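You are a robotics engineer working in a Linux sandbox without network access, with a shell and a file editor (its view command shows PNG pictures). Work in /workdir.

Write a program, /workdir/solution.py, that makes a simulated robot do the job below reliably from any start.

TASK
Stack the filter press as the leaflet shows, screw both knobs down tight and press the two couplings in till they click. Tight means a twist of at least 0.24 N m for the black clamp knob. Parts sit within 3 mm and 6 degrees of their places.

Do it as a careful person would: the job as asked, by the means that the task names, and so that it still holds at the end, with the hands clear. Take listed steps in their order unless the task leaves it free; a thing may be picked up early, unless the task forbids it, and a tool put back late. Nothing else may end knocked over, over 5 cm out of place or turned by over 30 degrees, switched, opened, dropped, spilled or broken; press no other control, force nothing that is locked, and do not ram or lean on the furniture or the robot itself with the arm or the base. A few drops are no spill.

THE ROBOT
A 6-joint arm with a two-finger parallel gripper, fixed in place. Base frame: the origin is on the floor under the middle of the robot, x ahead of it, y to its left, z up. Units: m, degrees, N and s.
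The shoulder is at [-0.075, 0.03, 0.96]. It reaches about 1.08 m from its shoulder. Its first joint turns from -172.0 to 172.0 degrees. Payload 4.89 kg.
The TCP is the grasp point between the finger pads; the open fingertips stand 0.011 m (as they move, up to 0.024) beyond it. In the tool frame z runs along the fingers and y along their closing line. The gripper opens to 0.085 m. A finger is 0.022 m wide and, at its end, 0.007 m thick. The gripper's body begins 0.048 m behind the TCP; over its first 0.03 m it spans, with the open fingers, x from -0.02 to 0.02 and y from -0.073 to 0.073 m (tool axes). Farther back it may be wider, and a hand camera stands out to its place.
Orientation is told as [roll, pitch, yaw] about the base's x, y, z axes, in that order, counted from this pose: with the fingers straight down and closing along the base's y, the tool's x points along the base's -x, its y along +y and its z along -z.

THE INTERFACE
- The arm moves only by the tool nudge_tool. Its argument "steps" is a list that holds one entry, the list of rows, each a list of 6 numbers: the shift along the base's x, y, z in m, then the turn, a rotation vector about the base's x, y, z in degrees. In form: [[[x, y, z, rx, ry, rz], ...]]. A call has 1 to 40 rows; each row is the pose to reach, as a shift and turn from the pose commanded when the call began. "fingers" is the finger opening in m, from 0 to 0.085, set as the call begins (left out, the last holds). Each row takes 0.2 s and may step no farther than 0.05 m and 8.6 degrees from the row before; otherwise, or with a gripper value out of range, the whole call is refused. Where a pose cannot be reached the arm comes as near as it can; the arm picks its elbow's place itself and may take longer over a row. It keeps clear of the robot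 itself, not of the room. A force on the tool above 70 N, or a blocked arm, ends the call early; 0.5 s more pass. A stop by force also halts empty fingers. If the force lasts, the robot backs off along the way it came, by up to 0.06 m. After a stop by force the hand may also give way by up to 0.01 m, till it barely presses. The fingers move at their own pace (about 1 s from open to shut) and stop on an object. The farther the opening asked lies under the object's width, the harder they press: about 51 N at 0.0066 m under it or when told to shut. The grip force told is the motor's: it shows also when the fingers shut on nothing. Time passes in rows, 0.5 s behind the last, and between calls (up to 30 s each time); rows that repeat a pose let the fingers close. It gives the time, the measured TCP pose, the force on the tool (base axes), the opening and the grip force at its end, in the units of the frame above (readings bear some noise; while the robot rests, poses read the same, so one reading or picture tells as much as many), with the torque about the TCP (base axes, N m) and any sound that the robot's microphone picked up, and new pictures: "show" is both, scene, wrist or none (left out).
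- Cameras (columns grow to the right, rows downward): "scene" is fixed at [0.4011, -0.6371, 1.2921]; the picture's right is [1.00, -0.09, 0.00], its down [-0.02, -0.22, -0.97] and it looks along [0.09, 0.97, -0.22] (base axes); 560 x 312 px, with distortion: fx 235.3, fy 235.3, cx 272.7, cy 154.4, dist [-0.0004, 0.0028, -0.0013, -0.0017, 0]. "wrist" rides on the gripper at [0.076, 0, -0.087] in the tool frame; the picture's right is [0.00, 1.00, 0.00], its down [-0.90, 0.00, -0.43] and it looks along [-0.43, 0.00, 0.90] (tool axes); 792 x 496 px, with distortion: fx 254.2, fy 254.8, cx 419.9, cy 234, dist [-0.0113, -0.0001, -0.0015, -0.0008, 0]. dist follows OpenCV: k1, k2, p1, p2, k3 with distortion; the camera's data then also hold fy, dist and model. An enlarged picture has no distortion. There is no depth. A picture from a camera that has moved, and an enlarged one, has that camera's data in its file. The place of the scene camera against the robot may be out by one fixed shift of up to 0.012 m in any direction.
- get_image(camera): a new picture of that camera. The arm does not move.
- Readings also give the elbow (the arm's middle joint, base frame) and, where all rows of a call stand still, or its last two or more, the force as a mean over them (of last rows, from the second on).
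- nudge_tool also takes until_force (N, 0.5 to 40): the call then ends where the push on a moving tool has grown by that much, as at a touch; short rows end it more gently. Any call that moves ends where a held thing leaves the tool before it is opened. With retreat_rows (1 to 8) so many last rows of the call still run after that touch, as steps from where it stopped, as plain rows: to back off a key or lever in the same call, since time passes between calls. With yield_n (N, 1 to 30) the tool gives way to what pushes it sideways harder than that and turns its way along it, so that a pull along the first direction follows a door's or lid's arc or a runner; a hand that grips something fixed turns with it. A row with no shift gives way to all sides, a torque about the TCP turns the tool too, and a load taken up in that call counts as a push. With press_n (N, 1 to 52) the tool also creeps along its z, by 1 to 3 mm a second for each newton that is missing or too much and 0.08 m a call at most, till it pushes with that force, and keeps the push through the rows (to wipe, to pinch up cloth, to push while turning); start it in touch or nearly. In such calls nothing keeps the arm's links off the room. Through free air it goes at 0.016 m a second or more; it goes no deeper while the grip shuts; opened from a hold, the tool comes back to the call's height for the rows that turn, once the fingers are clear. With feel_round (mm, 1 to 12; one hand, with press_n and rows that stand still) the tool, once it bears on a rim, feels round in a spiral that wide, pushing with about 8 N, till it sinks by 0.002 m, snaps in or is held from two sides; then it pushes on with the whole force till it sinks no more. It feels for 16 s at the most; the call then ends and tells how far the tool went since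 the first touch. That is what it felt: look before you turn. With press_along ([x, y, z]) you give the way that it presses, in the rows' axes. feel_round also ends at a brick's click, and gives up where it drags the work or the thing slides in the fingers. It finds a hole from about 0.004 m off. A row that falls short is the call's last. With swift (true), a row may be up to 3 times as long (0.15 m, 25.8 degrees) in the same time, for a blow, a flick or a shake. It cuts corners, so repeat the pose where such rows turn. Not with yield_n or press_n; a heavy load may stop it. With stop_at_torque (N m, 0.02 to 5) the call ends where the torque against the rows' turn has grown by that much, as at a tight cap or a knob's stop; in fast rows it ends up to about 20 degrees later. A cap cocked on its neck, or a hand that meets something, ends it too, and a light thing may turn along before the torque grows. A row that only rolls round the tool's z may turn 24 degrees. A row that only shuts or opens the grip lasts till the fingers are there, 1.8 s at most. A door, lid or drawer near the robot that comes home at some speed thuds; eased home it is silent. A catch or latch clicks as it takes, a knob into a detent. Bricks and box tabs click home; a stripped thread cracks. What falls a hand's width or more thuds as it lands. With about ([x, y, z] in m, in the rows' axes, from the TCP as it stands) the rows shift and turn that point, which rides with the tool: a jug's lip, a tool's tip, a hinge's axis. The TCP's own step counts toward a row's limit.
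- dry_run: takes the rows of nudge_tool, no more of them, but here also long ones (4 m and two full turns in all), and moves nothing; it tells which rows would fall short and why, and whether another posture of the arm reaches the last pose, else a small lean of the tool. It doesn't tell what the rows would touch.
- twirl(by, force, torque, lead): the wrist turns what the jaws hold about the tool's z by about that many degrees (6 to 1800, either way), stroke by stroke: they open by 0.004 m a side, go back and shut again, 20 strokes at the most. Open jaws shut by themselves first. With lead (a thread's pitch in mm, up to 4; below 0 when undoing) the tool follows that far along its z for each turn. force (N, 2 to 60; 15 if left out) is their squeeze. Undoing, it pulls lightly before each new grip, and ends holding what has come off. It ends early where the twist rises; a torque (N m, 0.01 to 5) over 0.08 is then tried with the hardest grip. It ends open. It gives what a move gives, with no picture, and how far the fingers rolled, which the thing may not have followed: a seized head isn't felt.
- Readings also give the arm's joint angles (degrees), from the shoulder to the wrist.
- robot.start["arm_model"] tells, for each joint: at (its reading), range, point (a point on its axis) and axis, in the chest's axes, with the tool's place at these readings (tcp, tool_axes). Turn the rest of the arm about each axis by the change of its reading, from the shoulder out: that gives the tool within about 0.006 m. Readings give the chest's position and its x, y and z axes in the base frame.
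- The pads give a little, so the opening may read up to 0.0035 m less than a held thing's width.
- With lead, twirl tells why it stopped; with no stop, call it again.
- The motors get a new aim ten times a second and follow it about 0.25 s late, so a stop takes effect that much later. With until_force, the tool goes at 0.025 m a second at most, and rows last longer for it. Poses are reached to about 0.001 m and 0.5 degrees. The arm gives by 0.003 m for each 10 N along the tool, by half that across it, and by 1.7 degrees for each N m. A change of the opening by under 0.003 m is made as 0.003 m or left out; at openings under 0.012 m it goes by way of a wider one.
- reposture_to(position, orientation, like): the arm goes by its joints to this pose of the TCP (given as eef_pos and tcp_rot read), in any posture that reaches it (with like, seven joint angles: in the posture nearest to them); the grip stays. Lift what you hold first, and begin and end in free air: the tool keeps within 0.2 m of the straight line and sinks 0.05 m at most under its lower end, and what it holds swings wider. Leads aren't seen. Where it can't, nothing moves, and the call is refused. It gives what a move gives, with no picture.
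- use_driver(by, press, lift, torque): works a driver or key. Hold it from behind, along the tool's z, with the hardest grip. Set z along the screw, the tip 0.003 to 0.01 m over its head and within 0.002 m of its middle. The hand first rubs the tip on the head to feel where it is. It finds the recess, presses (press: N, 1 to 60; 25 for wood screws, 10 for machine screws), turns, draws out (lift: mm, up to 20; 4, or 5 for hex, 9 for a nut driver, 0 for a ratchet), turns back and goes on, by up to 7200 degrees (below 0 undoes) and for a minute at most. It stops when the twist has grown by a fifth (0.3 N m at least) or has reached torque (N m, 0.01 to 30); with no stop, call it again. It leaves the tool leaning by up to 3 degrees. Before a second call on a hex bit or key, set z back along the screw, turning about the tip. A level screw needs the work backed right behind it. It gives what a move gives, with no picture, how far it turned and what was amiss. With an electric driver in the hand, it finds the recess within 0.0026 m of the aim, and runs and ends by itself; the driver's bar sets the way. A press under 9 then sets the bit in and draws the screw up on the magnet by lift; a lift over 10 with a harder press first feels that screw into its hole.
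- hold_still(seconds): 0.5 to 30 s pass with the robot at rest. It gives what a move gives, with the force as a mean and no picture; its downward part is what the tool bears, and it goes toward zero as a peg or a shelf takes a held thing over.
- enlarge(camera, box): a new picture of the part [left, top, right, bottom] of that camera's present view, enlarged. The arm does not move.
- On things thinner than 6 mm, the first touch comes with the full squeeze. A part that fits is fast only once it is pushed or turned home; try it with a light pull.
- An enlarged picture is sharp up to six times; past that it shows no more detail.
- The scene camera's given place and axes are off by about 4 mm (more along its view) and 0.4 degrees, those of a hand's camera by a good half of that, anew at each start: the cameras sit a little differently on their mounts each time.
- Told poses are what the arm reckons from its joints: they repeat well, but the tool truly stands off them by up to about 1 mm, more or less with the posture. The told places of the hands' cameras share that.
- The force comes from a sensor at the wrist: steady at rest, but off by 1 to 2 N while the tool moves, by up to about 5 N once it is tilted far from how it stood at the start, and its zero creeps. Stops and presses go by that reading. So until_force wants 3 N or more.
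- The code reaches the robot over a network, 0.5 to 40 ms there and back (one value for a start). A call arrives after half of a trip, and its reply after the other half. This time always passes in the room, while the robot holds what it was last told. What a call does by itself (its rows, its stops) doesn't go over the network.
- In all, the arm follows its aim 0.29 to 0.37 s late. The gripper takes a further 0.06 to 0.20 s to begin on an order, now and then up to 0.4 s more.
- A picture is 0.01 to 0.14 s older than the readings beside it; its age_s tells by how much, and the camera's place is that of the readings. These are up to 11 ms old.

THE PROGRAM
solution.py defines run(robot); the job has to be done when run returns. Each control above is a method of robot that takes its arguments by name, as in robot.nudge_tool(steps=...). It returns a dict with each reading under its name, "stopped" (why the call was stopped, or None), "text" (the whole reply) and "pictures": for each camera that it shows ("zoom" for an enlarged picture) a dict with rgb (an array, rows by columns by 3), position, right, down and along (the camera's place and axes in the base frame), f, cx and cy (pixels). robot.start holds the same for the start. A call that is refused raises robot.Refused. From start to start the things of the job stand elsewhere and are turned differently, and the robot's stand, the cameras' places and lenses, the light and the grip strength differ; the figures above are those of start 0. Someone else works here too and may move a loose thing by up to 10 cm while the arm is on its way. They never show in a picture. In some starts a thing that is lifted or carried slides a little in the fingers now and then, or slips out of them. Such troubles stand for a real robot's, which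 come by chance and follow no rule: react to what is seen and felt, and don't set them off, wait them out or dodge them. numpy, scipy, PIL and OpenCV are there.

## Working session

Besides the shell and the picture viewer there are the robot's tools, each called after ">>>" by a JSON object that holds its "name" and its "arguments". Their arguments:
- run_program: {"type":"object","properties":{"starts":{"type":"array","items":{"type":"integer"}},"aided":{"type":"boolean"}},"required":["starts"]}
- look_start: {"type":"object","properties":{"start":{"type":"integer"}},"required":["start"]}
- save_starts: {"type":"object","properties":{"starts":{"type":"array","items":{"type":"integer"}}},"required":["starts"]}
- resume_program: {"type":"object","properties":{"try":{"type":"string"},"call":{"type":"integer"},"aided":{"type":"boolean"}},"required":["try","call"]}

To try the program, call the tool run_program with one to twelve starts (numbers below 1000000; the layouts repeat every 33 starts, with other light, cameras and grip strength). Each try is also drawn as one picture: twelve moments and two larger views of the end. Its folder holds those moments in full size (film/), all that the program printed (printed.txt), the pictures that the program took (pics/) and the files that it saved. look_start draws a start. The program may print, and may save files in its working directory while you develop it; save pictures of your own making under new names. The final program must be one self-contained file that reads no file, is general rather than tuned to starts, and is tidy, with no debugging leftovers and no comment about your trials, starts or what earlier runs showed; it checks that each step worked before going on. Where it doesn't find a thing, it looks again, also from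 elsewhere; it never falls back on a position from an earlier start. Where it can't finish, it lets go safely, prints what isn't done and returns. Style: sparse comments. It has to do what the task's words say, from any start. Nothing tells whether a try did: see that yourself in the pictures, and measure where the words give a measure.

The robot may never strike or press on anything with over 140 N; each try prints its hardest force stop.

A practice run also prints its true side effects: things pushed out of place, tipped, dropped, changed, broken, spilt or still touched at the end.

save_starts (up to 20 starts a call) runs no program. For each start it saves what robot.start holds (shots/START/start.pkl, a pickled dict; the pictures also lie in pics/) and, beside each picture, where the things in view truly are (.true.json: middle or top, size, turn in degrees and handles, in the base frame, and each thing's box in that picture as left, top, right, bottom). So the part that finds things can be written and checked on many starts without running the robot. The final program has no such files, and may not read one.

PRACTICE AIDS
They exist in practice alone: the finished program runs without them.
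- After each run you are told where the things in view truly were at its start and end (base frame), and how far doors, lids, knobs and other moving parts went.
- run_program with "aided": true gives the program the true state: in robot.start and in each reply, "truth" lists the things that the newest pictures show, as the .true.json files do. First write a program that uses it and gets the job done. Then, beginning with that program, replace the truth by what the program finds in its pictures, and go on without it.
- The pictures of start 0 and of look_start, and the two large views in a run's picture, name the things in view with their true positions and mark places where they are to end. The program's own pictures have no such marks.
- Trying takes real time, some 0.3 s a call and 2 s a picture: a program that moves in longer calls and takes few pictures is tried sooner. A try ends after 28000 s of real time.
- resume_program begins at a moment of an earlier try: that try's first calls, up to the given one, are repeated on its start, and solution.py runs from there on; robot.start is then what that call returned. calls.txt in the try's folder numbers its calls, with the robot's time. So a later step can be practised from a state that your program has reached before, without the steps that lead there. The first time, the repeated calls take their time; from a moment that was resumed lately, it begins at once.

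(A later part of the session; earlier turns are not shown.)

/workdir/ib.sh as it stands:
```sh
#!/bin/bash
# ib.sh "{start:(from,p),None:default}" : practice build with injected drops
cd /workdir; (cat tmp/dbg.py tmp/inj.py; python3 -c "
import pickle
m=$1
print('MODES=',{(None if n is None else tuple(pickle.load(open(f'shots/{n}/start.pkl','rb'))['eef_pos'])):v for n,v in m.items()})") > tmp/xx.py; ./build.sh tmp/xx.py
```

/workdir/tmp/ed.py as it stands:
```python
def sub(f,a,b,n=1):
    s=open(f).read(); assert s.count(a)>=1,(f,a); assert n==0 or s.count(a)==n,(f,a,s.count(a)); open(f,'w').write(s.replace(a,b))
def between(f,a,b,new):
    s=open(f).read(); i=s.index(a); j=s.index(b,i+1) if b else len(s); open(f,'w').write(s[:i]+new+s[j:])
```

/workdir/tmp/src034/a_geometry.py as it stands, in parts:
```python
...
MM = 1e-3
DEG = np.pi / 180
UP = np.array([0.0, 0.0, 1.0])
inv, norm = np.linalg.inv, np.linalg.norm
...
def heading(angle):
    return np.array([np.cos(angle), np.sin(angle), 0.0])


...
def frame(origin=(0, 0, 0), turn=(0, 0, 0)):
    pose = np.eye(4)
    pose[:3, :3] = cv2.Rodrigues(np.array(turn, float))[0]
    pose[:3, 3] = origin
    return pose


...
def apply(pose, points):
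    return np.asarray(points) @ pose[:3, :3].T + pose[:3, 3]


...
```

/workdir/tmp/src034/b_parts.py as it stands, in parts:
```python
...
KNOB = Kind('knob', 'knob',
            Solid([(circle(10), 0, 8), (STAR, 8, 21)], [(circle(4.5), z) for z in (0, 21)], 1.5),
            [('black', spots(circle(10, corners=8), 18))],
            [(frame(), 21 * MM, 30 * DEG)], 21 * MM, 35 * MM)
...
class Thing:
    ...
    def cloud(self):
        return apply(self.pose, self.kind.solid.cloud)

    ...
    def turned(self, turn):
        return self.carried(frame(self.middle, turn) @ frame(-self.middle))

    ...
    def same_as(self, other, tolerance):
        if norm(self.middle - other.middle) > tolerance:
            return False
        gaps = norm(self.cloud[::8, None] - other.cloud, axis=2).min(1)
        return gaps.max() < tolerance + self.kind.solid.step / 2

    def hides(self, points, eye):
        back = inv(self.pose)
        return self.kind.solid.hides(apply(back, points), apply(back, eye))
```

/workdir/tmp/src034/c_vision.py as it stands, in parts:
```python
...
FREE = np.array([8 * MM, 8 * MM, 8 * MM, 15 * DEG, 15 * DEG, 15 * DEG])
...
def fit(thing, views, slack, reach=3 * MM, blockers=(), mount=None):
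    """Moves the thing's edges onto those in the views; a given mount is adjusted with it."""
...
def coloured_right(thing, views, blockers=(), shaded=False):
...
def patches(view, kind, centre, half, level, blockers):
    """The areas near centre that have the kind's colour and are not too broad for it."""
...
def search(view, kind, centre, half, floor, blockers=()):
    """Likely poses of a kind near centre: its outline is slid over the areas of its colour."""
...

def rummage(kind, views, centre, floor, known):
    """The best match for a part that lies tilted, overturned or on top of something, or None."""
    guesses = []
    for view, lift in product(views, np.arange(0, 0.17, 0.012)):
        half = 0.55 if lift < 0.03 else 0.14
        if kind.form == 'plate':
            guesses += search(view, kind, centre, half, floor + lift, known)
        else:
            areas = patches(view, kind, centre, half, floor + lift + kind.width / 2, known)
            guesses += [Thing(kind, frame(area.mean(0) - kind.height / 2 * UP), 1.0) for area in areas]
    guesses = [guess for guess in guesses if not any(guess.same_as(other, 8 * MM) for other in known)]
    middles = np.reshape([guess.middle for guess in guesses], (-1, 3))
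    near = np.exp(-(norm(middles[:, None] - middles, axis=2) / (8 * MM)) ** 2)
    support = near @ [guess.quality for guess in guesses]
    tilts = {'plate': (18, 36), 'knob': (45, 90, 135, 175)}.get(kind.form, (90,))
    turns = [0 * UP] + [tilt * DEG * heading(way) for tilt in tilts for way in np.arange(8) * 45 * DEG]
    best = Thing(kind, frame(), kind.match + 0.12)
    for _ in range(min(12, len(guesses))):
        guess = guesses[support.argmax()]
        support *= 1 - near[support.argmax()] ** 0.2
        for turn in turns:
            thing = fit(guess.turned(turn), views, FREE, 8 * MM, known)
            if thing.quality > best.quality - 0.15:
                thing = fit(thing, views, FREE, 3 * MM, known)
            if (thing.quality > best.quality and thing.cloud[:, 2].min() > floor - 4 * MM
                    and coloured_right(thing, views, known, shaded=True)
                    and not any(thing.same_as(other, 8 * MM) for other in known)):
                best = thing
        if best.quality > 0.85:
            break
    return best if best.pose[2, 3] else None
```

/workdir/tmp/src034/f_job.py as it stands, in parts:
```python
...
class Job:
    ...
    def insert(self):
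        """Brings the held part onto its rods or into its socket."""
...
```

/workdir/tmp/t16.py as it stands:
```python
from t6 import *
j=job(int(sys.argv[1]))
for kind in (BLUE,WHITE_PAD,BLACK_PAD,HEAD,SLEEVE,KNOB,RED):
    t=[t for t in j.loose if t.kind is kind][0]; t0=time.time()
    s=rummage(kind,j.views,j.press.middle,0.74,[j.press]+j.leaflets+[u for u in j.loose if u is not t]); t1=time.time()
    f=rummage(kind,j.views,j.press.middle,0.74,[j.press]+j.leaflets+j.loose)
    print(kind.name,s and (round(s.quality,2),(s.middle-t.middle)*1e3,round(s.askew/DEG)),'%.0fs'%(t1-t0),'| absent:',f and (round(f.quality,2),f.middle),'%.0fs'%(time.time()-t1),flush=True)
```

View /workdir/tmp/m.png

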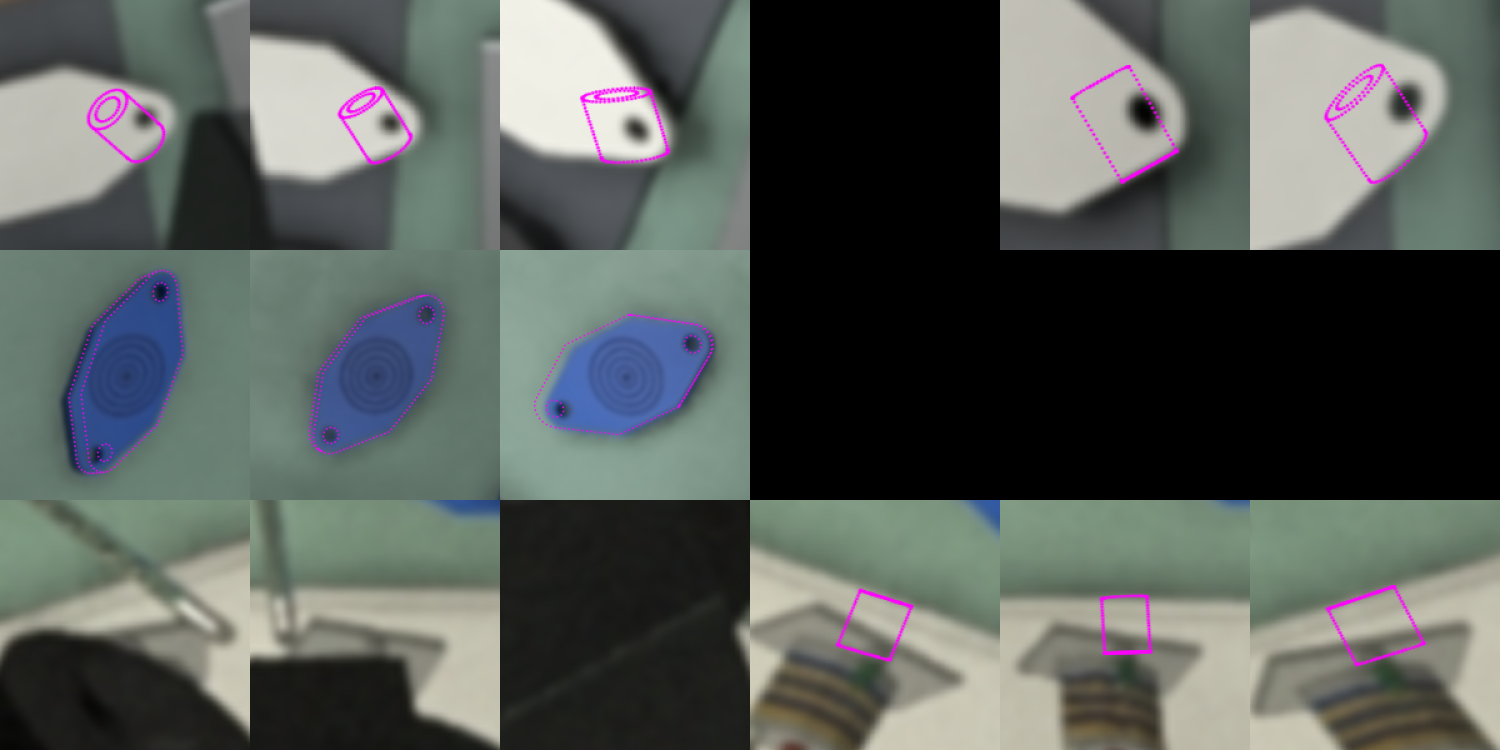

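```bash
cd /workdir; python3 - <<'EOF'
import sys; sys.path.insert(0,'tmp')
from ed import *
sub('src/b_parts.py',"""    def hides(self, points, eye):
        back""","""    def overlaps(self, other):
        core = np.vstack([self.middle + share * (self.cloud - self.middle) for share in (0.2, 0.45, 0.65)])
        local = apply(inv(other.pose), core)
        return any((local @ faces[:, :3].T + faces[:, 3] < -0.7 * MM).all(1).any()
                   for faces in other.kind.solid.faces)

    def hides(self, points, eye):
        back""")
between('src/c_vision.py',"def rummage(",None,'''def rummage(kind, views, centre, floor, known):
    """The best match for a part that lies tilted, overturned or on top of something, or None."""
    guesses, stubby = [], kind.form in ('sleeve', 'knob')
    for view, lift in product(views, np.arange(0, 0.17, 0.012)):
        half = 0.55 if lift < 0.03 else 0.14
        if stubby:
            areas = patches(view, kind, centre, half, floor + lift + kind.width / 2, known)
            guesses += [Thing(kind, frame(area.mean(0) - kind.height / 2 * UP), 1.0) for area in areas]
        else:
            guesses += search(view, kind, centre, half, floor + lift, known)
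    guesses = [guess for guess in guesses if not any(guess.same_as(other, 12 * MM) for other in known)]
    middles = np.reshape([guess.middle for guess in guesses], (-1, 3))
    near = np.exp(-(norm(middles[:, None] - middles, axis=2) / (8 * MM)) ** 2)
    support = near @ [guess.quality for guess in guesses]
    tilts = (45, 90, 135, 175) if kind is KNOB else (90,) if stubby else (18, 36)
    turns = [0 * UP] + [tilt * DEG * heading(way) for tilt in tilts for way in np.arange(8) * 45 * DEG]
    best, mark = None, kind.match + 0.15
    for _ in range(min(12, len(guesses))):
        guess = guesses[support.argmax()]
        support *= 1 - near[support.argmax()] ** 0.2
        for turn in turns:
            thing = fit(guess.turned(turn), views, FREE, 8 * MM, known)
            if thing.quality > mark - 0.15:
                thing = fit(thing, views, FREE, 3 * MM, known)
            if (thing.quality > mark and thing.cloud[:, 2].min() > floor - 4 * MM
                    and coloured_right(thing, views, known, shaded=True) and not any(map(thing.overlaps, known))):
                best, mark = thing, thing.quality
        if mark > 0.85:
            break
    return best


''')
EOF
cd tmp; export OMP_NUM_THREADS=1; (python3 t16.py 3 > o1 2>&1 & python3 t16.py 12 > o2 2>&1; wait); cat o1 o2 | cut -c1-150; cd ..; ./ib.sh "{5:None,3:None,11:None,7:None,13:(0,.6),15:(0,.6),17:(3,.6),18:(5,.7),None:(10,1)}"; rm -rf tmp/src034; cp -r src tmp/src034
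```

```text
blue plate (np.float64(0.98), array([-0.0823, -0.1522,  0.11  ]), 1) 7s | absent: None 25s
white pad (np.float64(0.81), array([ 0.092 , -0.0683, -0.2711]), 1) 35s | absent: None 34s
black pad (np.float64(0.73), array([-0.0054, -0.0323,  0.0479]), 0) 36s | absent: None 37s
head plate (np.float64(0.87), array([-0.2149, -0.2236, -0.3496]), 1) 27s | absent: None 42s
sleeve (np.float64(0.78), array([-0.0234,  0.1445,  0.6024]), 1) 9s | absent: None 10s
knob (np.float64(0.84), array([-0.0165, -0.0741,  0.2905]), 1) 34s | absent: None 36s
red coupling (np.float64(0.76), array([-0.0128, -0.1882, -0.2395]), 3) 26s | absent: None 27s
blue plate (np.float64(0.97), array([-0.016 , -0.0489, -0.239 ]), 1) 6s | absent: None 23s
white pad (np.float64(0.91), array([ 0.0129, -0.0123, -0.2715]), 1) 20s | absent: None 38s
black pad (np.float64(0.77), array([ 0.4864,  0.4527, -4.1712]), 11) 36s | absent: None 37s
head plate (np.float64(0.94), array([-0.0408,  0.1024, -1.0855]), 1) 28s | absent: None 38s
sleeve (np.float64(0.74), array([-0.0071,  0.1192, -0.6077]), 2) 10s | absent: None 10s
knob (np.float64(0.85), array([ 0.0892,  0.0344, -0.7955]), 0) 35s | absent: None 35s
red coupling (np.float64(0.7), array([-0.109 , -0.0098, -0.2163]), 3) 28s | absent: None 30s
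```

```bash
cd /workdir && ls && wc -l src/*.py solution.py && cat ib.sh build.sh && cat tmp/inj.py
```

```text
build.sh
ib.sh
lib0.py
pics
rb.sh
runs
shots
solution.py
src
start0
tmp
   128 src/a_geometry.py
   159 src/b_parts.py
   277 src/c_vision.py
   183 src/d_arm.py
   244 src/e_plan.py
   508 src/f_job.py
  1622 solution.py
  3121 total
#!/bin/bash
# ib.sh "{start:(from,p),None:default}" : practice build with injected drops
cd /workdir; (cat tmp/dbg.py tmp/inj.py; python3 -c "
import pickle
m=$1
print('MODES=',{(None if n is None else tuple(pickle.load(open(f'shots/{n}/start.pkl','rb'))['eef_pos'])):v for n,v in m.items()})") > tmp/xx.py; ./build.sh tmp/xx.py
#!/bin/bash
# build.sh [extra file appended for practice]
cd /workdir; cat src/*.py $1 > solution.py; python3 -c "import ast;ast.parse(open('solution.py').read())"
# practice: lets go of parts on purpose, to exercise the recovery
def arm_injection(FROM,P):
    rng=np.random.default_rng(); st=dict(left=None,done=set(),job=None)
    _fetch=Job.fetch
    def fetch(j,kind):
        st['left']=None; _fetch(j,kind); st['job']=j
        if j.step>=FROM and j.step not in st['done'] and rng.random()<P: st['left']=int(rng.integers(0,26)); st['done'].add(j.step)
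    Job.fetch=fetch
    def follow(arm,stations):
        poses=[]
        for a,b in zip([arm.aim]+stations,stations):
            if not np.allclose(a,b): poses+=arm.sweep(a,b)+[b]
        if st['left'] is not None and st['job'].held:
            if st['left']<len(poses):
                n=st['left']; st['left']=None
                arm.send(poses[:n] or [arm.aim]); j=st['job']; t=j.held.carried(arm.pose)
                log(f'#{j.robot.n} INJECT {t.kind.name} at press frame {apply(inv(j.press.pose),t.middle)*1e3}')
                arm.send(poses[n:n+3],fingers=min(arm.opening+0.012,0.085)); raise Trouble('injected drop')
            st['left']-=len(poses)
        arm.send(poses or [arm.aim])
    Arm.follow=follow
_run2=run
def run(robot):
    mode=MODES.get(tuple(robot.start['eef_pos']),MODES.get(None))
    if mode: arm_injection(*mode)
    _run2(robot)
```

```bash
cd /workdir && cat src/f_job.py
```

```text
# ---------------------------------------------------------------- the job

HOVER = 0.05
PLAY = 2.8 * MM
TIGHTENING = 0.42    # N m, with a reserve over the 0.24 asked for
PITCH = 1.25         # mm
# Turn and lean in degrees, shift to the side and distance in m.
CALIBRATION_VIEWS = [(0, 0, 0, 0.2), (0, 0, 0.26, 0.29), (0, 0, -0.26, 0.29), (90, 0, 0.2, 0.29), (90, 0, 0, 0.2),
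                     (45, 0, 0, 0.09), (135, 0, 0, 0.09), (135, 0, 0, 0.2), (90, -25, 0, 0.17), (0, -30, 0, 0.15),
                     (0, 20, 0, 0.15), (-90, -25, 0, 0.17), (-135, 0, 0, 0.2), (-135, 0, 0, 0.09), (-45, 0, 0, 0.09)]


class Job:
    def __init__(self, robot):
        self.robot, self.arm = robot, Arm(robot)
        self.floor = 0.74    # a first guess at the bench's height; calibrate() measures it
        self.press = self.ground = None
        self.leaflets, self.loose, self.views = [], [], []
        self.failed = []     # the hand's poses in grasps that went wrong
        self.held = None     # the part in the fingers, in tool axes
        self.placed = None   # the part that is on the press but not yet home
        self.step = self.surveys = 0

    # ------------------------------------------------------------ what is where

    def seat(self, step):
        return Thing(RECIPE[step], self.press.pose @ seat_in_press(step))

    def assembly(self, steps=None):
        return [self.press] + [self.seat(i) for i in range(self.step if steps is None else steps)]

    def room(self, without=None):
        loose = [thing for thing in self.loose + [self.placed] if thing and thing is not without]
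        return Room(self.ground, self.assembly() + self.leaflets + loose)

    def outlook(self, azimuth, radius, height, lean):
        position = self.arm.hub * [1, 1, 0] + radius * heading(azimuth) + (self.floor + height) * UP
        return tool_pose(position, azimuth + np.pi, lean)

    def look(self):
        view = self.arm.look()
        view.load = [self.held.carried(view.tool)] if self.held else []
        return view

    def look_from(self, pose):
        self.arm.follow(lifted(self.arm, self.arm.aim, pose[2, 3]) + [pose])
        if not self.held and self.arm.opening < 0.08:
            self.arm.fingers(WIDE_OPEN)
        return self.look()

    def spot_press(self, views, centre, half):
        def fitted(pose):
            pose = nudged(pose, (self.floor - pose[2, 3]) * UP)
            stack = [Thing(RECIPE[i], pose @ seat_in_press(i)) for i in range(self.step)]
            return fit(Thing(PRESS, pose), views, FLAT, 10 * MM, stack)

        found = [fitted(self.press.pose)] if self.press else []
        if not found or found[0].quality < 0.6:
            found += [fitted(base.pose) for base in recognise(BASE, 3, views, centre, half, self.floor, lifts=(0,))]
        found = [press for press in found if press.quality > PRESS.match]
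        self.press = max(found, key=lambda press: press.quality, default=self.press)
        return bool(found)

    def find_press(self):
        for azimuth, lean in np.array([(10, -8), (25, 0), (-10, 0), (-35, -8), (45, -8)]) * DEG:
            view = self.look_from(self.outlook(azimuth, 0.5, 0.53, lean))
            if self.spot_press([view], self.arm.hub + 0.75 * heading(azimuth), 0.65):
                return view
        raise Trouble('the press is not in sight')

    def calibrate(self):
        """Looks at one plate from all round to learn how the camera sits and how high the bench is."""
        arm, view = self.arm, self.find_press()
        plates = [plate for kind in (BLUE, YELLOW)
                  for plate in recognise(kind, 3, [view], self.press.middle, 0.5, self.floor, lifts=(0,))
                  if norm(plate.middle - self.press.middle) > 0.15]
        if not plates:
            raise Trouble('no plate is in sight')
        plate = min(plates, key=lambda plate: abs(norm(plate.middle - arm.hub) - 0.68))
        towards, views, mount = bearing(arm.hub - plate.middle), [], arm.mount.copy()
        for turn, lean, side, distance in CALIBRATION_VIEWS:
            pose = tool_pose(plate.middle, towards + turn * DEG, lean * DEG) @ frame((-0.025, side, -distance))
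            if arm.reaches(pose):
                views.append(arm.zoom(self.look_from(pose), plate.cloud))
                views[-1].remount(mount)
                plate = fit(plate, views, LEVEL, 10 * MM, mount=mount if len(views) > 1 else None)
        if plate.quality < 0.75 or len(views) < 9:
            raise Trouble('the views of the plate do not agree')
        arm.mount, self.floor = mount, plate.pose[2, 3]
        self.ground = Ground(self.press.middle, self.floor)

    def survey(self):
        """Finds all that is left on the bench; each survey looks from somewhat other places."""
        azimuth = bearing(self.press.middle - self.arm.hub) + (0, 9, -9)[self.surveys % 3] * DEG
        height = (0.36, 0.32)[self.surveys % 2]
        self.surveys += 1
        views = [self.look_from(self.outlook(azimuth + turn * DEG, radius, height, lean * DEG))
                 for turn, radius, lean in ((-24, 0.52, 8), (0, 0.52, 8), (27, 0.52, 8),
                                            (25, 0.76, -8), (0, 0.76, -8), (-22, 0.76, -8))]
        if not self.spot_press(views, self.press.middle, 0.25):
            self.find_press()
            raise Trouble('the press is not where it was')
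        assembly, behind = self.assembly(), apply(self.press.pose, (0.2, 0, 0))
        self.leaflets = recognise(LEAFLET, 1, views, behind, 0.3, self.floor, assembly, lifts=(0,))
        standing, left = assembly + self.leaflets, RECIPE[self.step + bool(self.held):]
        self.loose = [thing for kind in dict.fromkeys(left) for thing in
                      recognise(kind, left.count(kind), views, self.press.middle, 0.55, self.floor, standing)]
        for thing in self.loose:
            lift = thing.cloud[:, 2].min() - self.floor
            thing.pose[2, 3] -= lift * (lift < 6 * MM)
        self.views = views
        self.ground.carve(views, standing + self.loose, self.arm.hub)

    def missing(self):
        left = RECIPE[self.step:]
        return [kind for kind in dict.fromkeys(left)
                if left.count(kind) > sum(thing.kind is kind for thing in self.loose)]

    def find_strays(self):
        """Looks in the survey's pictures for missing parts that have fallen awkwardly."""
        standing = self.assembly() + self.leaflets
        strays = [rummage(kind, self.views, self.press.middle, self.floor, standing + self.loose)
                  for kind in self.missing()]
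        strays = [stray for stray in strays if stray]
        if strays:
            self.loose += strays
            self.ground.carve(self.views, standing + self.loose, self.arm.hub)
        return strays

    def measure(self, thing, view, slack, blockers, reach=3 * MM):
        """Fits a thing in an enlarged picture; None if it is not about where it was thought to be."""
        zoom = self.arm.zoom(view, thing.cloud)
        thing = fit(thing, [zoom], slack, reach, blockers)
        if thing.quality > thing.kind.match and coloured_right(thing, [view], blockers, shaded=True):
            return thing
        return None

    def measure_press(self, view):
        press = self.measure(self.press, view, FLAT, self.assembly()[1:], 5 * MM)
        if not press:
            raise Trouble('the press is not where it was')
        self.press = press

    def measure_held(self, strict=True):
        kind, view = self.held.kind, self.look()
        zoom = self.arm.zoom(view, view.load[0].cloud).in_tool_axes()
        slack = HELD * [kind is not SLEEVE, 1, 1, 1, 0.1 if kind.form == 'coupling' else 1, 1]
        held = max((fit(self.held, [zoom], slack, reach) for reach in (2 * MM, 7 * MM)),
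                   key=lambda thing: thing.quality)
        if held.quality > 0.5:
            self.held = held
        elif strict:
            raise Trouble(f'the {kind.name} is not in the fingers as it should be')
        return view

    # ------------------------------------------------------------ taking and putting down

    def travel(self, goal):
        load = self.held.cloud if self.held else np.zeros((0, 3))
        self.arm.follow(plan_route(self.arm, self.room(), self.arm.aim, goal, self.arm.opening, load))

    def carry(self, goal):
        """Carries the held part low over the bench to a free place near goal, then up and over."""
        arm, room = self.arm, self.room()
        places = room.open_places(0.07)
        ways = 2 * norm(places - goal[:3, 3], axis=1) + norm(places - arm.aim[:3, 3], axis=1)
        for place in places[np.argsort(ways)[:30]]:
            low = nudged(goal, place + 0.04 * UP - self.held.carried(goal).pose[:3, 3])
            if arm.reaches(low) and room.clearance(arm.body(low, arm.opening)) >= 14 * MM:
                self.travel(low)
                break
        self.travel(goal)

    def lower(self, goal, force=6):
        """Goes down to goal, feeling its way; tells by how much a touch stopped it short."""
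        touched = self.arm.steer(goal, 5 * MM, until_force=force)
        return self.arm.pose[2, 3] - goal[2, 3] if touched else 0.0

    def bear_down(self, unloaded, force, done):
        """Builds up a downward push in small steps, giving way sideways, unless done() ends it."""
        for _ in range(40):
            push = self.arm.force - unloaded
            if done() or push[2] > force - 2 and norm(push[:2]) < 1.5:
                return
            step = np.r_[0.15 * push[:2], np.clip(0.3 * (push[2] - force), -1.5, 1.5)]
            self.arm.line(nudged(self.arm.aim, step * MM))

    def grasp_for(self, thing):
        return plan_grasp(self.arm, self.room(thing), thing, failed=self.failed)

    def choose(self, kind):
        options = [(self.grasp_for(thing), thing) for thing in self.loose if thing.kind is kind]
        if not any(grasp for grasp, _ in options):
            raise Trouble(f'no {kind.name} is in sight and within reach')
        return min((option for option in options if option[0]), key=lambda option: option[0].cost)[1]

    def grip(self, kind, grasp, pose):
        arm = self.arm
        # A thin pad that lies on something is only caught with the fingertips on that surface.
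        skim = kind in PADS and grasp.height > -2 * MM
        opening = grasp.width + 8 * MM if skim else grasp.opening
        arm.steer(nudged(pose, 0.035 * grasp.up), fingers=opening)
        arm.steer(nudged(pose, 0.03 * grasp.up))
        short = self.lower(nudged(pose, -4 * MM * skim * grasp.up))
        if short > (7 * MM if kind in PADS else 3 * MM):
            raise Trouble(f'something is in the way of the {kind.name}')
        if skim:
            arm.steer(nudged(arm.pose, (fingertip(grasp.width) - fingertip(opening)) * grasp.up))
        elif short:
            arm.rise(1 * MM)
        arm.fingers(grasp.width - (3 * MM if kind in PADS else 5 * MM))
        if abs(arm.opening - grasp.width) > 4.5 * MM or arm.reply['grasp_force'] < 5:
            raise Trouble(f'the fingers missed the {kind.name}')

    def pick_up(self, thing):
        """Takes a loose part; tells whether it can go into the press as it is now held."""
        arm, kind, grasp = self.arm, thing.kind, self.grasp_for(thing)
        if not grasp:
            raise Trouble(f'the {kind.name} is out of reach')
        arm.fingers(min(grasp.width + 30 * MM, WIDE_OPEN))
        self.failed.append(grasp.pose)
        self.travel(nudged(grasp.pose, HOVER * UP))
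        slack = FREE if thing.askew > DEG else LEVEL if kind.form == 'plate' else FLAT
        seen = self.measure(thing, self.look(), slack, self.assembly(), 5 * MM)
        if not seen:
            raise Trouble(f'the {kind.name} is not where it was')
        self.grip(kind, grasp, seen.pose @ inv(thing.pose) @ grasp.pose)
        self.loose.remove(thing)
        self.held = seen.carried(inv(arm.pose))
        by_the_rods = norm((seen.middle - self.press.middle)[:2]) < 0.1 and seen.middle[2] > self.floor + 0.03
        over_the_rods = self.floor + (ROD_TOP + 10) * MM - seen.cloud[:, 2].min()
        arm.rise(max(HOVER, over_the_rods * by_the_rods), 10 * MM)
        self.measure_held()
        self.failed.pop()
        return grasp.direct

    def release(self):
        self.arm.fingers(min(self.arm.opening + 14 * MM, WIDE_OPEN))
        self.held = None

    def put_down(self):
        """Sets the held part on a free place from which it can be taken well."""
        arm, kind = self.arm, self.held.kind
        pose, part = plan_rest(arm, self.room(), self.held, arm.aim)
        planned = self.held
        self.travel(nudged(pose, 0.03 * UP))
        self.measure_held(strict=False)
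        slid = self.held.carried(pose).middle - planned.carried(pose).middle
        short = self.lower(nudged(pose, -1 * MM * UP - slid), force=4)
        self.release()
        arm.rise(HOVER)
        self.loose.append(part)
        if short > 5 * MM:
            raise Trouble(f'the {kind.name} may not lie flat')

    def fenced_in(self, thing):
        """Tells whether the stack would make a part that is still easy to take hard to take."""
        if norm(thing.middle - self.press.middle) > 0.2:
            return False
        later = Room(self.ground, self.assembly(RECIPE.index(thing.kind)) + self.leaflets)
        now, then = self.grasp_for(thing), plan_grasp(self.arm, later, thing)
        return now and (not then or then.cost > now.cost + 5)

    # ------------------------------------------------------------ fitting

    def over_press(self, azimuth, shift=(0, 0, 0)):
        position = apply(self.press.pose, (ROD_TOP * MM + HOVER) * UP + shift)
        return tool_pose(position, azimuth) @ frame((-0.04, 0, 0))

    def aligned(self, seat, height):
        """The tool's pose that holds the part this high over its seat."""
        def turned(yaw):
            return nudged(seat.pose, height * UP, yaw * UP) @ inv(self.held.pose)

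        if seat.kind.form == 'plate':
            return min(turned(0), turned(np.pi), key=lambda pose: abs(self.arm.joints(pose)[5] - 0.3))
        return turned(bearing(-self.press.pose[:, 0]) - bearing(turned(0)[:, 0]))

    def find_seat(self):
        """The next part's seat, measured anew; the red coupling's moves with the head plate."""
        self.measure_press(view := self.look())
        seat = self.seat(self.step)
        if seat.kind is RED:
            head = self.seat(RECIPE.index(HEAD))
            others = self.assembly()[len(STACK) + 1:]
            seen = self.measure(head, view, LEVEL, others)
            seat = seat.carried(frame((seen.middle - head.middle) * [1, 1, 0])) if seen else seat
        return seat

    def thread_on(self, seat, mouth):
        """Leads the held plate or sleeve down as far as the hand has room; tells whether it is on."""
        arm, end = self.arm, 2 * MM
        room, hand = Room(self.ground, self.assembly()), hand_cloud(round(arm.opening / MM))
        while seat.kind.form == 'plate' and room.clearance(apply(self.aligned(seat, end - MM), hand)) < 2 * MM:
            end += MM
        short = self.lower(self.aligned(seat, end))
        for _ in range(3):
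            if 5 * MM < short < mouth - end - 8 * MM:
                short = self.lower(nudged(arm.pose, -short * UP), force=9)
        return mouth - end - short > 8 * MM

    def depth(self, seat, mouth):
        return mouth + seat.pose[2, 3] - self.held.carried(self.arm.pose).pose[2, 3]

    def set_on_thread(self, seat, mouth):
        """Seats the held knob on its rod's tip, free of side load; tells whether it is there."""
        unloaded = self.arm.force
        self.lower(self.aligned(seat, mouth - 7 * MM))
        self.bear_down(unloaded, 4.5, lambda: self.depth(seat, mouth) > 8 * MM)
        return 1.5 * MM < self.depth(seat, mouth) < 8 * MM

    def plug_in(self, seat, mouth):
        """Pushes the held coupling in till it stands firmly; tells whether it does."""
        arm = self.arm
        arm.fingers(seat.kind.width - 8 * MM)
        unloaded = arm.force
        self.lower(self.aligned(seat, mouth - 6 * MM), force=4)
        for feel in (False, True) if self.depth(seat, mouth) > -3 * MM else ():
            if feel:
                arm.send([arm.aim] * 2, press_n=9, press_along=[0, 0, -1], feel_round=3)
            self.bear_down(unloaded, 25, lambda: self.depth(seat, mouth) > 5.2 * MM)
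            reached = self.depth(seat, mouth)
            arm.line(arm.pose)
            if reached > 3.8 * MM:
                return True
        return False

    def insert(self):
        """Brings the held part onto its rods or into its socket."""
        arm, kind, seat = self.arm, self.held.kind, self.seat(self.step)
        plugs = kind.form == 'coupling'
        mouth = STEM * MM if plugs else self.floor + ROD_TOP * MM - seat.pose[2, 3]
        azimuth = bearing(self.aligned(seat, 0)[:, 0])
        lookout = self.over_press(azimuth, (-0.07 * (kind.form == 'plate' or kind is GREEN), 0, 0))
        enter = self.plug_in if plugs else self.set_on_thread if kind is KNOB else self.thread_on
        move, doubtful = self.carry, False
        for _ in range(5):
            if doubtful:
                self.travel(lookout)
                seat = self.find_seat()
            move(self.aligned(seat, mouth + 20 * MM))
            view, move = self.measure_held(), self.travel
            press = fit(self.press, [view], FLAT, 5 * MM, self.assembly()[1:])
            if doubtful or plugs or press.quality > 0.5 and press.same_as(self.press, 1.5 * MM):
                for gap in (8 * MM, 4 * MM):
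                    arm.steer(self.aligned(seat, mouth + gap), 5 * MM)
                if enter(seat, mouth):
                    self.placed = self.held.carried(arm.pose)
                    return
                arm.rise(15 * MM, 5 * MM)
            doubtful = True
        raise Trouble(f'the {kind.name} does not go into its place')

    def tighten(self):
        """Turns the knob between the fingers until it takes the tightening twist."""
        self.held = None
        for _ in range(5):
            self.arm.reply = self.robot.twirl(by=1080, force=15, torque=TIGHTENING, lead=PITCH)
            self.arm.aim = self.arm.pose
            if 'rose to the torque asked for' in self.arm.reply['text']:
                return
            if self.arm.opening < KNOB.width / 2:
                break
        raise Trouble('the knob does not get tight')

    def retighten(self, knob):
        grasp = plan_grasp(self.arm, Room(self.ground, self.assembly(len(STACK)) + self.leaflets), knob, True)
        if not grasp:
            raise Trouble('the knob is out of reach')
        self.travel(nudged(grasp.pose, 0.03 * UP))
        self.arm.steer(nudged(grasp.pose, 0.025 * UP), fingers=grasp.opening)
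        if self.lower(grasp.pose) > 3 * MM:
            raise Trouble('something is in the way of the knob')
        self.tighten()
        self.arm.rise(0.03)

    def click_in(self, seat):
        """Presses a coupling with the shut fingers; tells how far it then stands out, if it is there."""
        arm = self.arm
        top = apply(seat.pose, (seat.kind.height + fingertip(0)) * UP)
        home = tool_pose(top, bearing(-self.press.pose[:, 0 if seat.kind is GREEN else 1]))
        self.travel(nudged(home, HOVER * UP))
        arm.fingers(0)
        arm.steer(nudged(home, 16 * MM * UP))
        unloaded, height = arm.force, None
        if self.lower(nudged(home, -8 * MM * UP)):
            try:
                self.bear_down(unloaded, 62, lambda: arm.clicked or arm.pose[2, 3] < top[2] + 0.5 * MM)
            except Trouble:
                if not arm.clicked:
                    raise
            height = arm.pose[2, 3] - top[2]
        arm.line(nudged(home, HOVER * UP), 10 * MM)
        return height

    def sight(self, seat):
        """The part as it is seen over its seat, or None."""
        view, kind = self.look(), seat.kind
        zoom = self.arm.zoom(view, np.r_[seat.cloud, seat.cloud + 10 * MM * UP])
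        seen = max((fit(seat.carried(frame(lift * UP)), [zoom], LEVEL, 3 * MM, self.assembly())
                    for lift in np.arange(0, 12 if kind is KNOB else 1, 4) * MM), key=lambda thing: thing.quality)
        if (seen.quality > kind.match and norm((seen.middle - seat.middle)[:2]) < PLAY
                and coloured_right(seen, [view], self.assembly(), shaded=True)):
            return seen
        return None

    def finish(self, tight=False):
        """Sees the part on the press home; tells whether there is one."""
        kind = RECIPE[self.step]
        azimuth = bearing(self.arm.aim[:, 0] if kind.form == 'plate' else -self.press.pose[:, 0])
        for _ in range(3):
            self.travel(self.over_press(azimuth))
            self.arm.fingers(WIDE_OPEN)
            self.placed, seat = None, self.find_seat()
            if kind.form == 'coupling':
                self.placed = seat.carried(frame(STEM * MM * UP))
                height = self.click_in(seat)
            else:
                self.placed = self.sight(seat)
                height = self.placed and (self.placed.middle - seat.middle)[2]
            play = 1.8 * MM if kind.form == 'coupling' else PLAY
            if height is None or height < play and (tight or kind is not KNOB):
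                self.step, self.placed = self.step + (height is not None), None
                return height is not None
            if kind is KNOB:
                self.retighten(self.placed)
                tight = True
        raise Trouble(f'the {kind.name} does not come home')

    def fetch(self, kind):
        thing = self.choose(kind)
        for _ in range(4):
            if self.pick_up(thing):
                return
            self.put_down()
            thing = self.loose[-1]
        raise Trouble(f'the {kind.name} cannot be taken well')

    def fit_next(self):
        arm, kind = self.arm, RECIPE[self.step]
        self.fetch(kind)
        self.insert()
        if kind is KNOB:
            self.tighten()
        else:
            self.release()
        if kind.form == 'coupling':
            arm.line(arm.aim @ frame((0, 0, -0.04)), 10 * MM)
        else:
            arm.line(lifted(arm, arm.aim, self.floor + ROD_TOP * MM + HOVER)[0])
        if not self.finish(tight=True):
            raise Trouble(f'the {kind.name} is not in its place')
        if kind is KNOB and RECIPE[self.step] is not KNOB:
            self.retighten(self.seat(self.step - 2))

    # ------------------------------------------------------------ the whole

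    def back_off(self):
        """Opens fingers that hold nothing, and goes straight up."""
        arm = self.arm
        arm.send([arm.aim] * 4)
        if arm.reply['grasp_force'] < 5 or arm.opening < 3 * MM:
            self.held = None
        if not self.held:
            arm.fingers(min(arm.opening + 10 * MM, WIDE_OPEN))
        arm.line(lifted(arm, arm.aim, self.floor + ROD_TOP * MM + HOVER)[0], 15 * MM)

    def take_stock(self):
        self.back_off()
        if not self.ground:
            self.calibrate()
        self.survey()
        if self.held:
            self.put_down()
        elif RECIPE[self.step] in self.missing():
            self.finish()
        strays = self.find_strays()
        for thing in strays + [thing for thing in self.loose if thing not in strays and self.fenced_in(thing)]:
            self.pick_up(thing)
            self.put_down()

    def work(self):
        troubles = []
        while self.step < len(RECIPE) and troubles.count(self.step) < 7:
            try:
                self.take_stock()
                while self.step < len(RECIPE):
                    self.fit_next()
            except (Trouble, self.robot.Refused) as trouble:
                print('Trouble:', trouble)
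                troubles.append(self.step)

    def withdraw(self):
        self.back_off()
        if self.held:
            self.put_down()
        self.arm.follow(lifted(self.arm, self.arm.aim, self.floor + 0.36))


def run(robot):
    job = Job(robot)
    job.work()
    try:
        job.withdraw()
    except (Trouble, robot.Refused) as trouble:
        print('Trouble:', trouble)
    left = [kind.name for kind in RECIPE[job.step:]]
    print('Not fitted: ' + ', '.join(left) if left else 'The filter press is assembled.')
```

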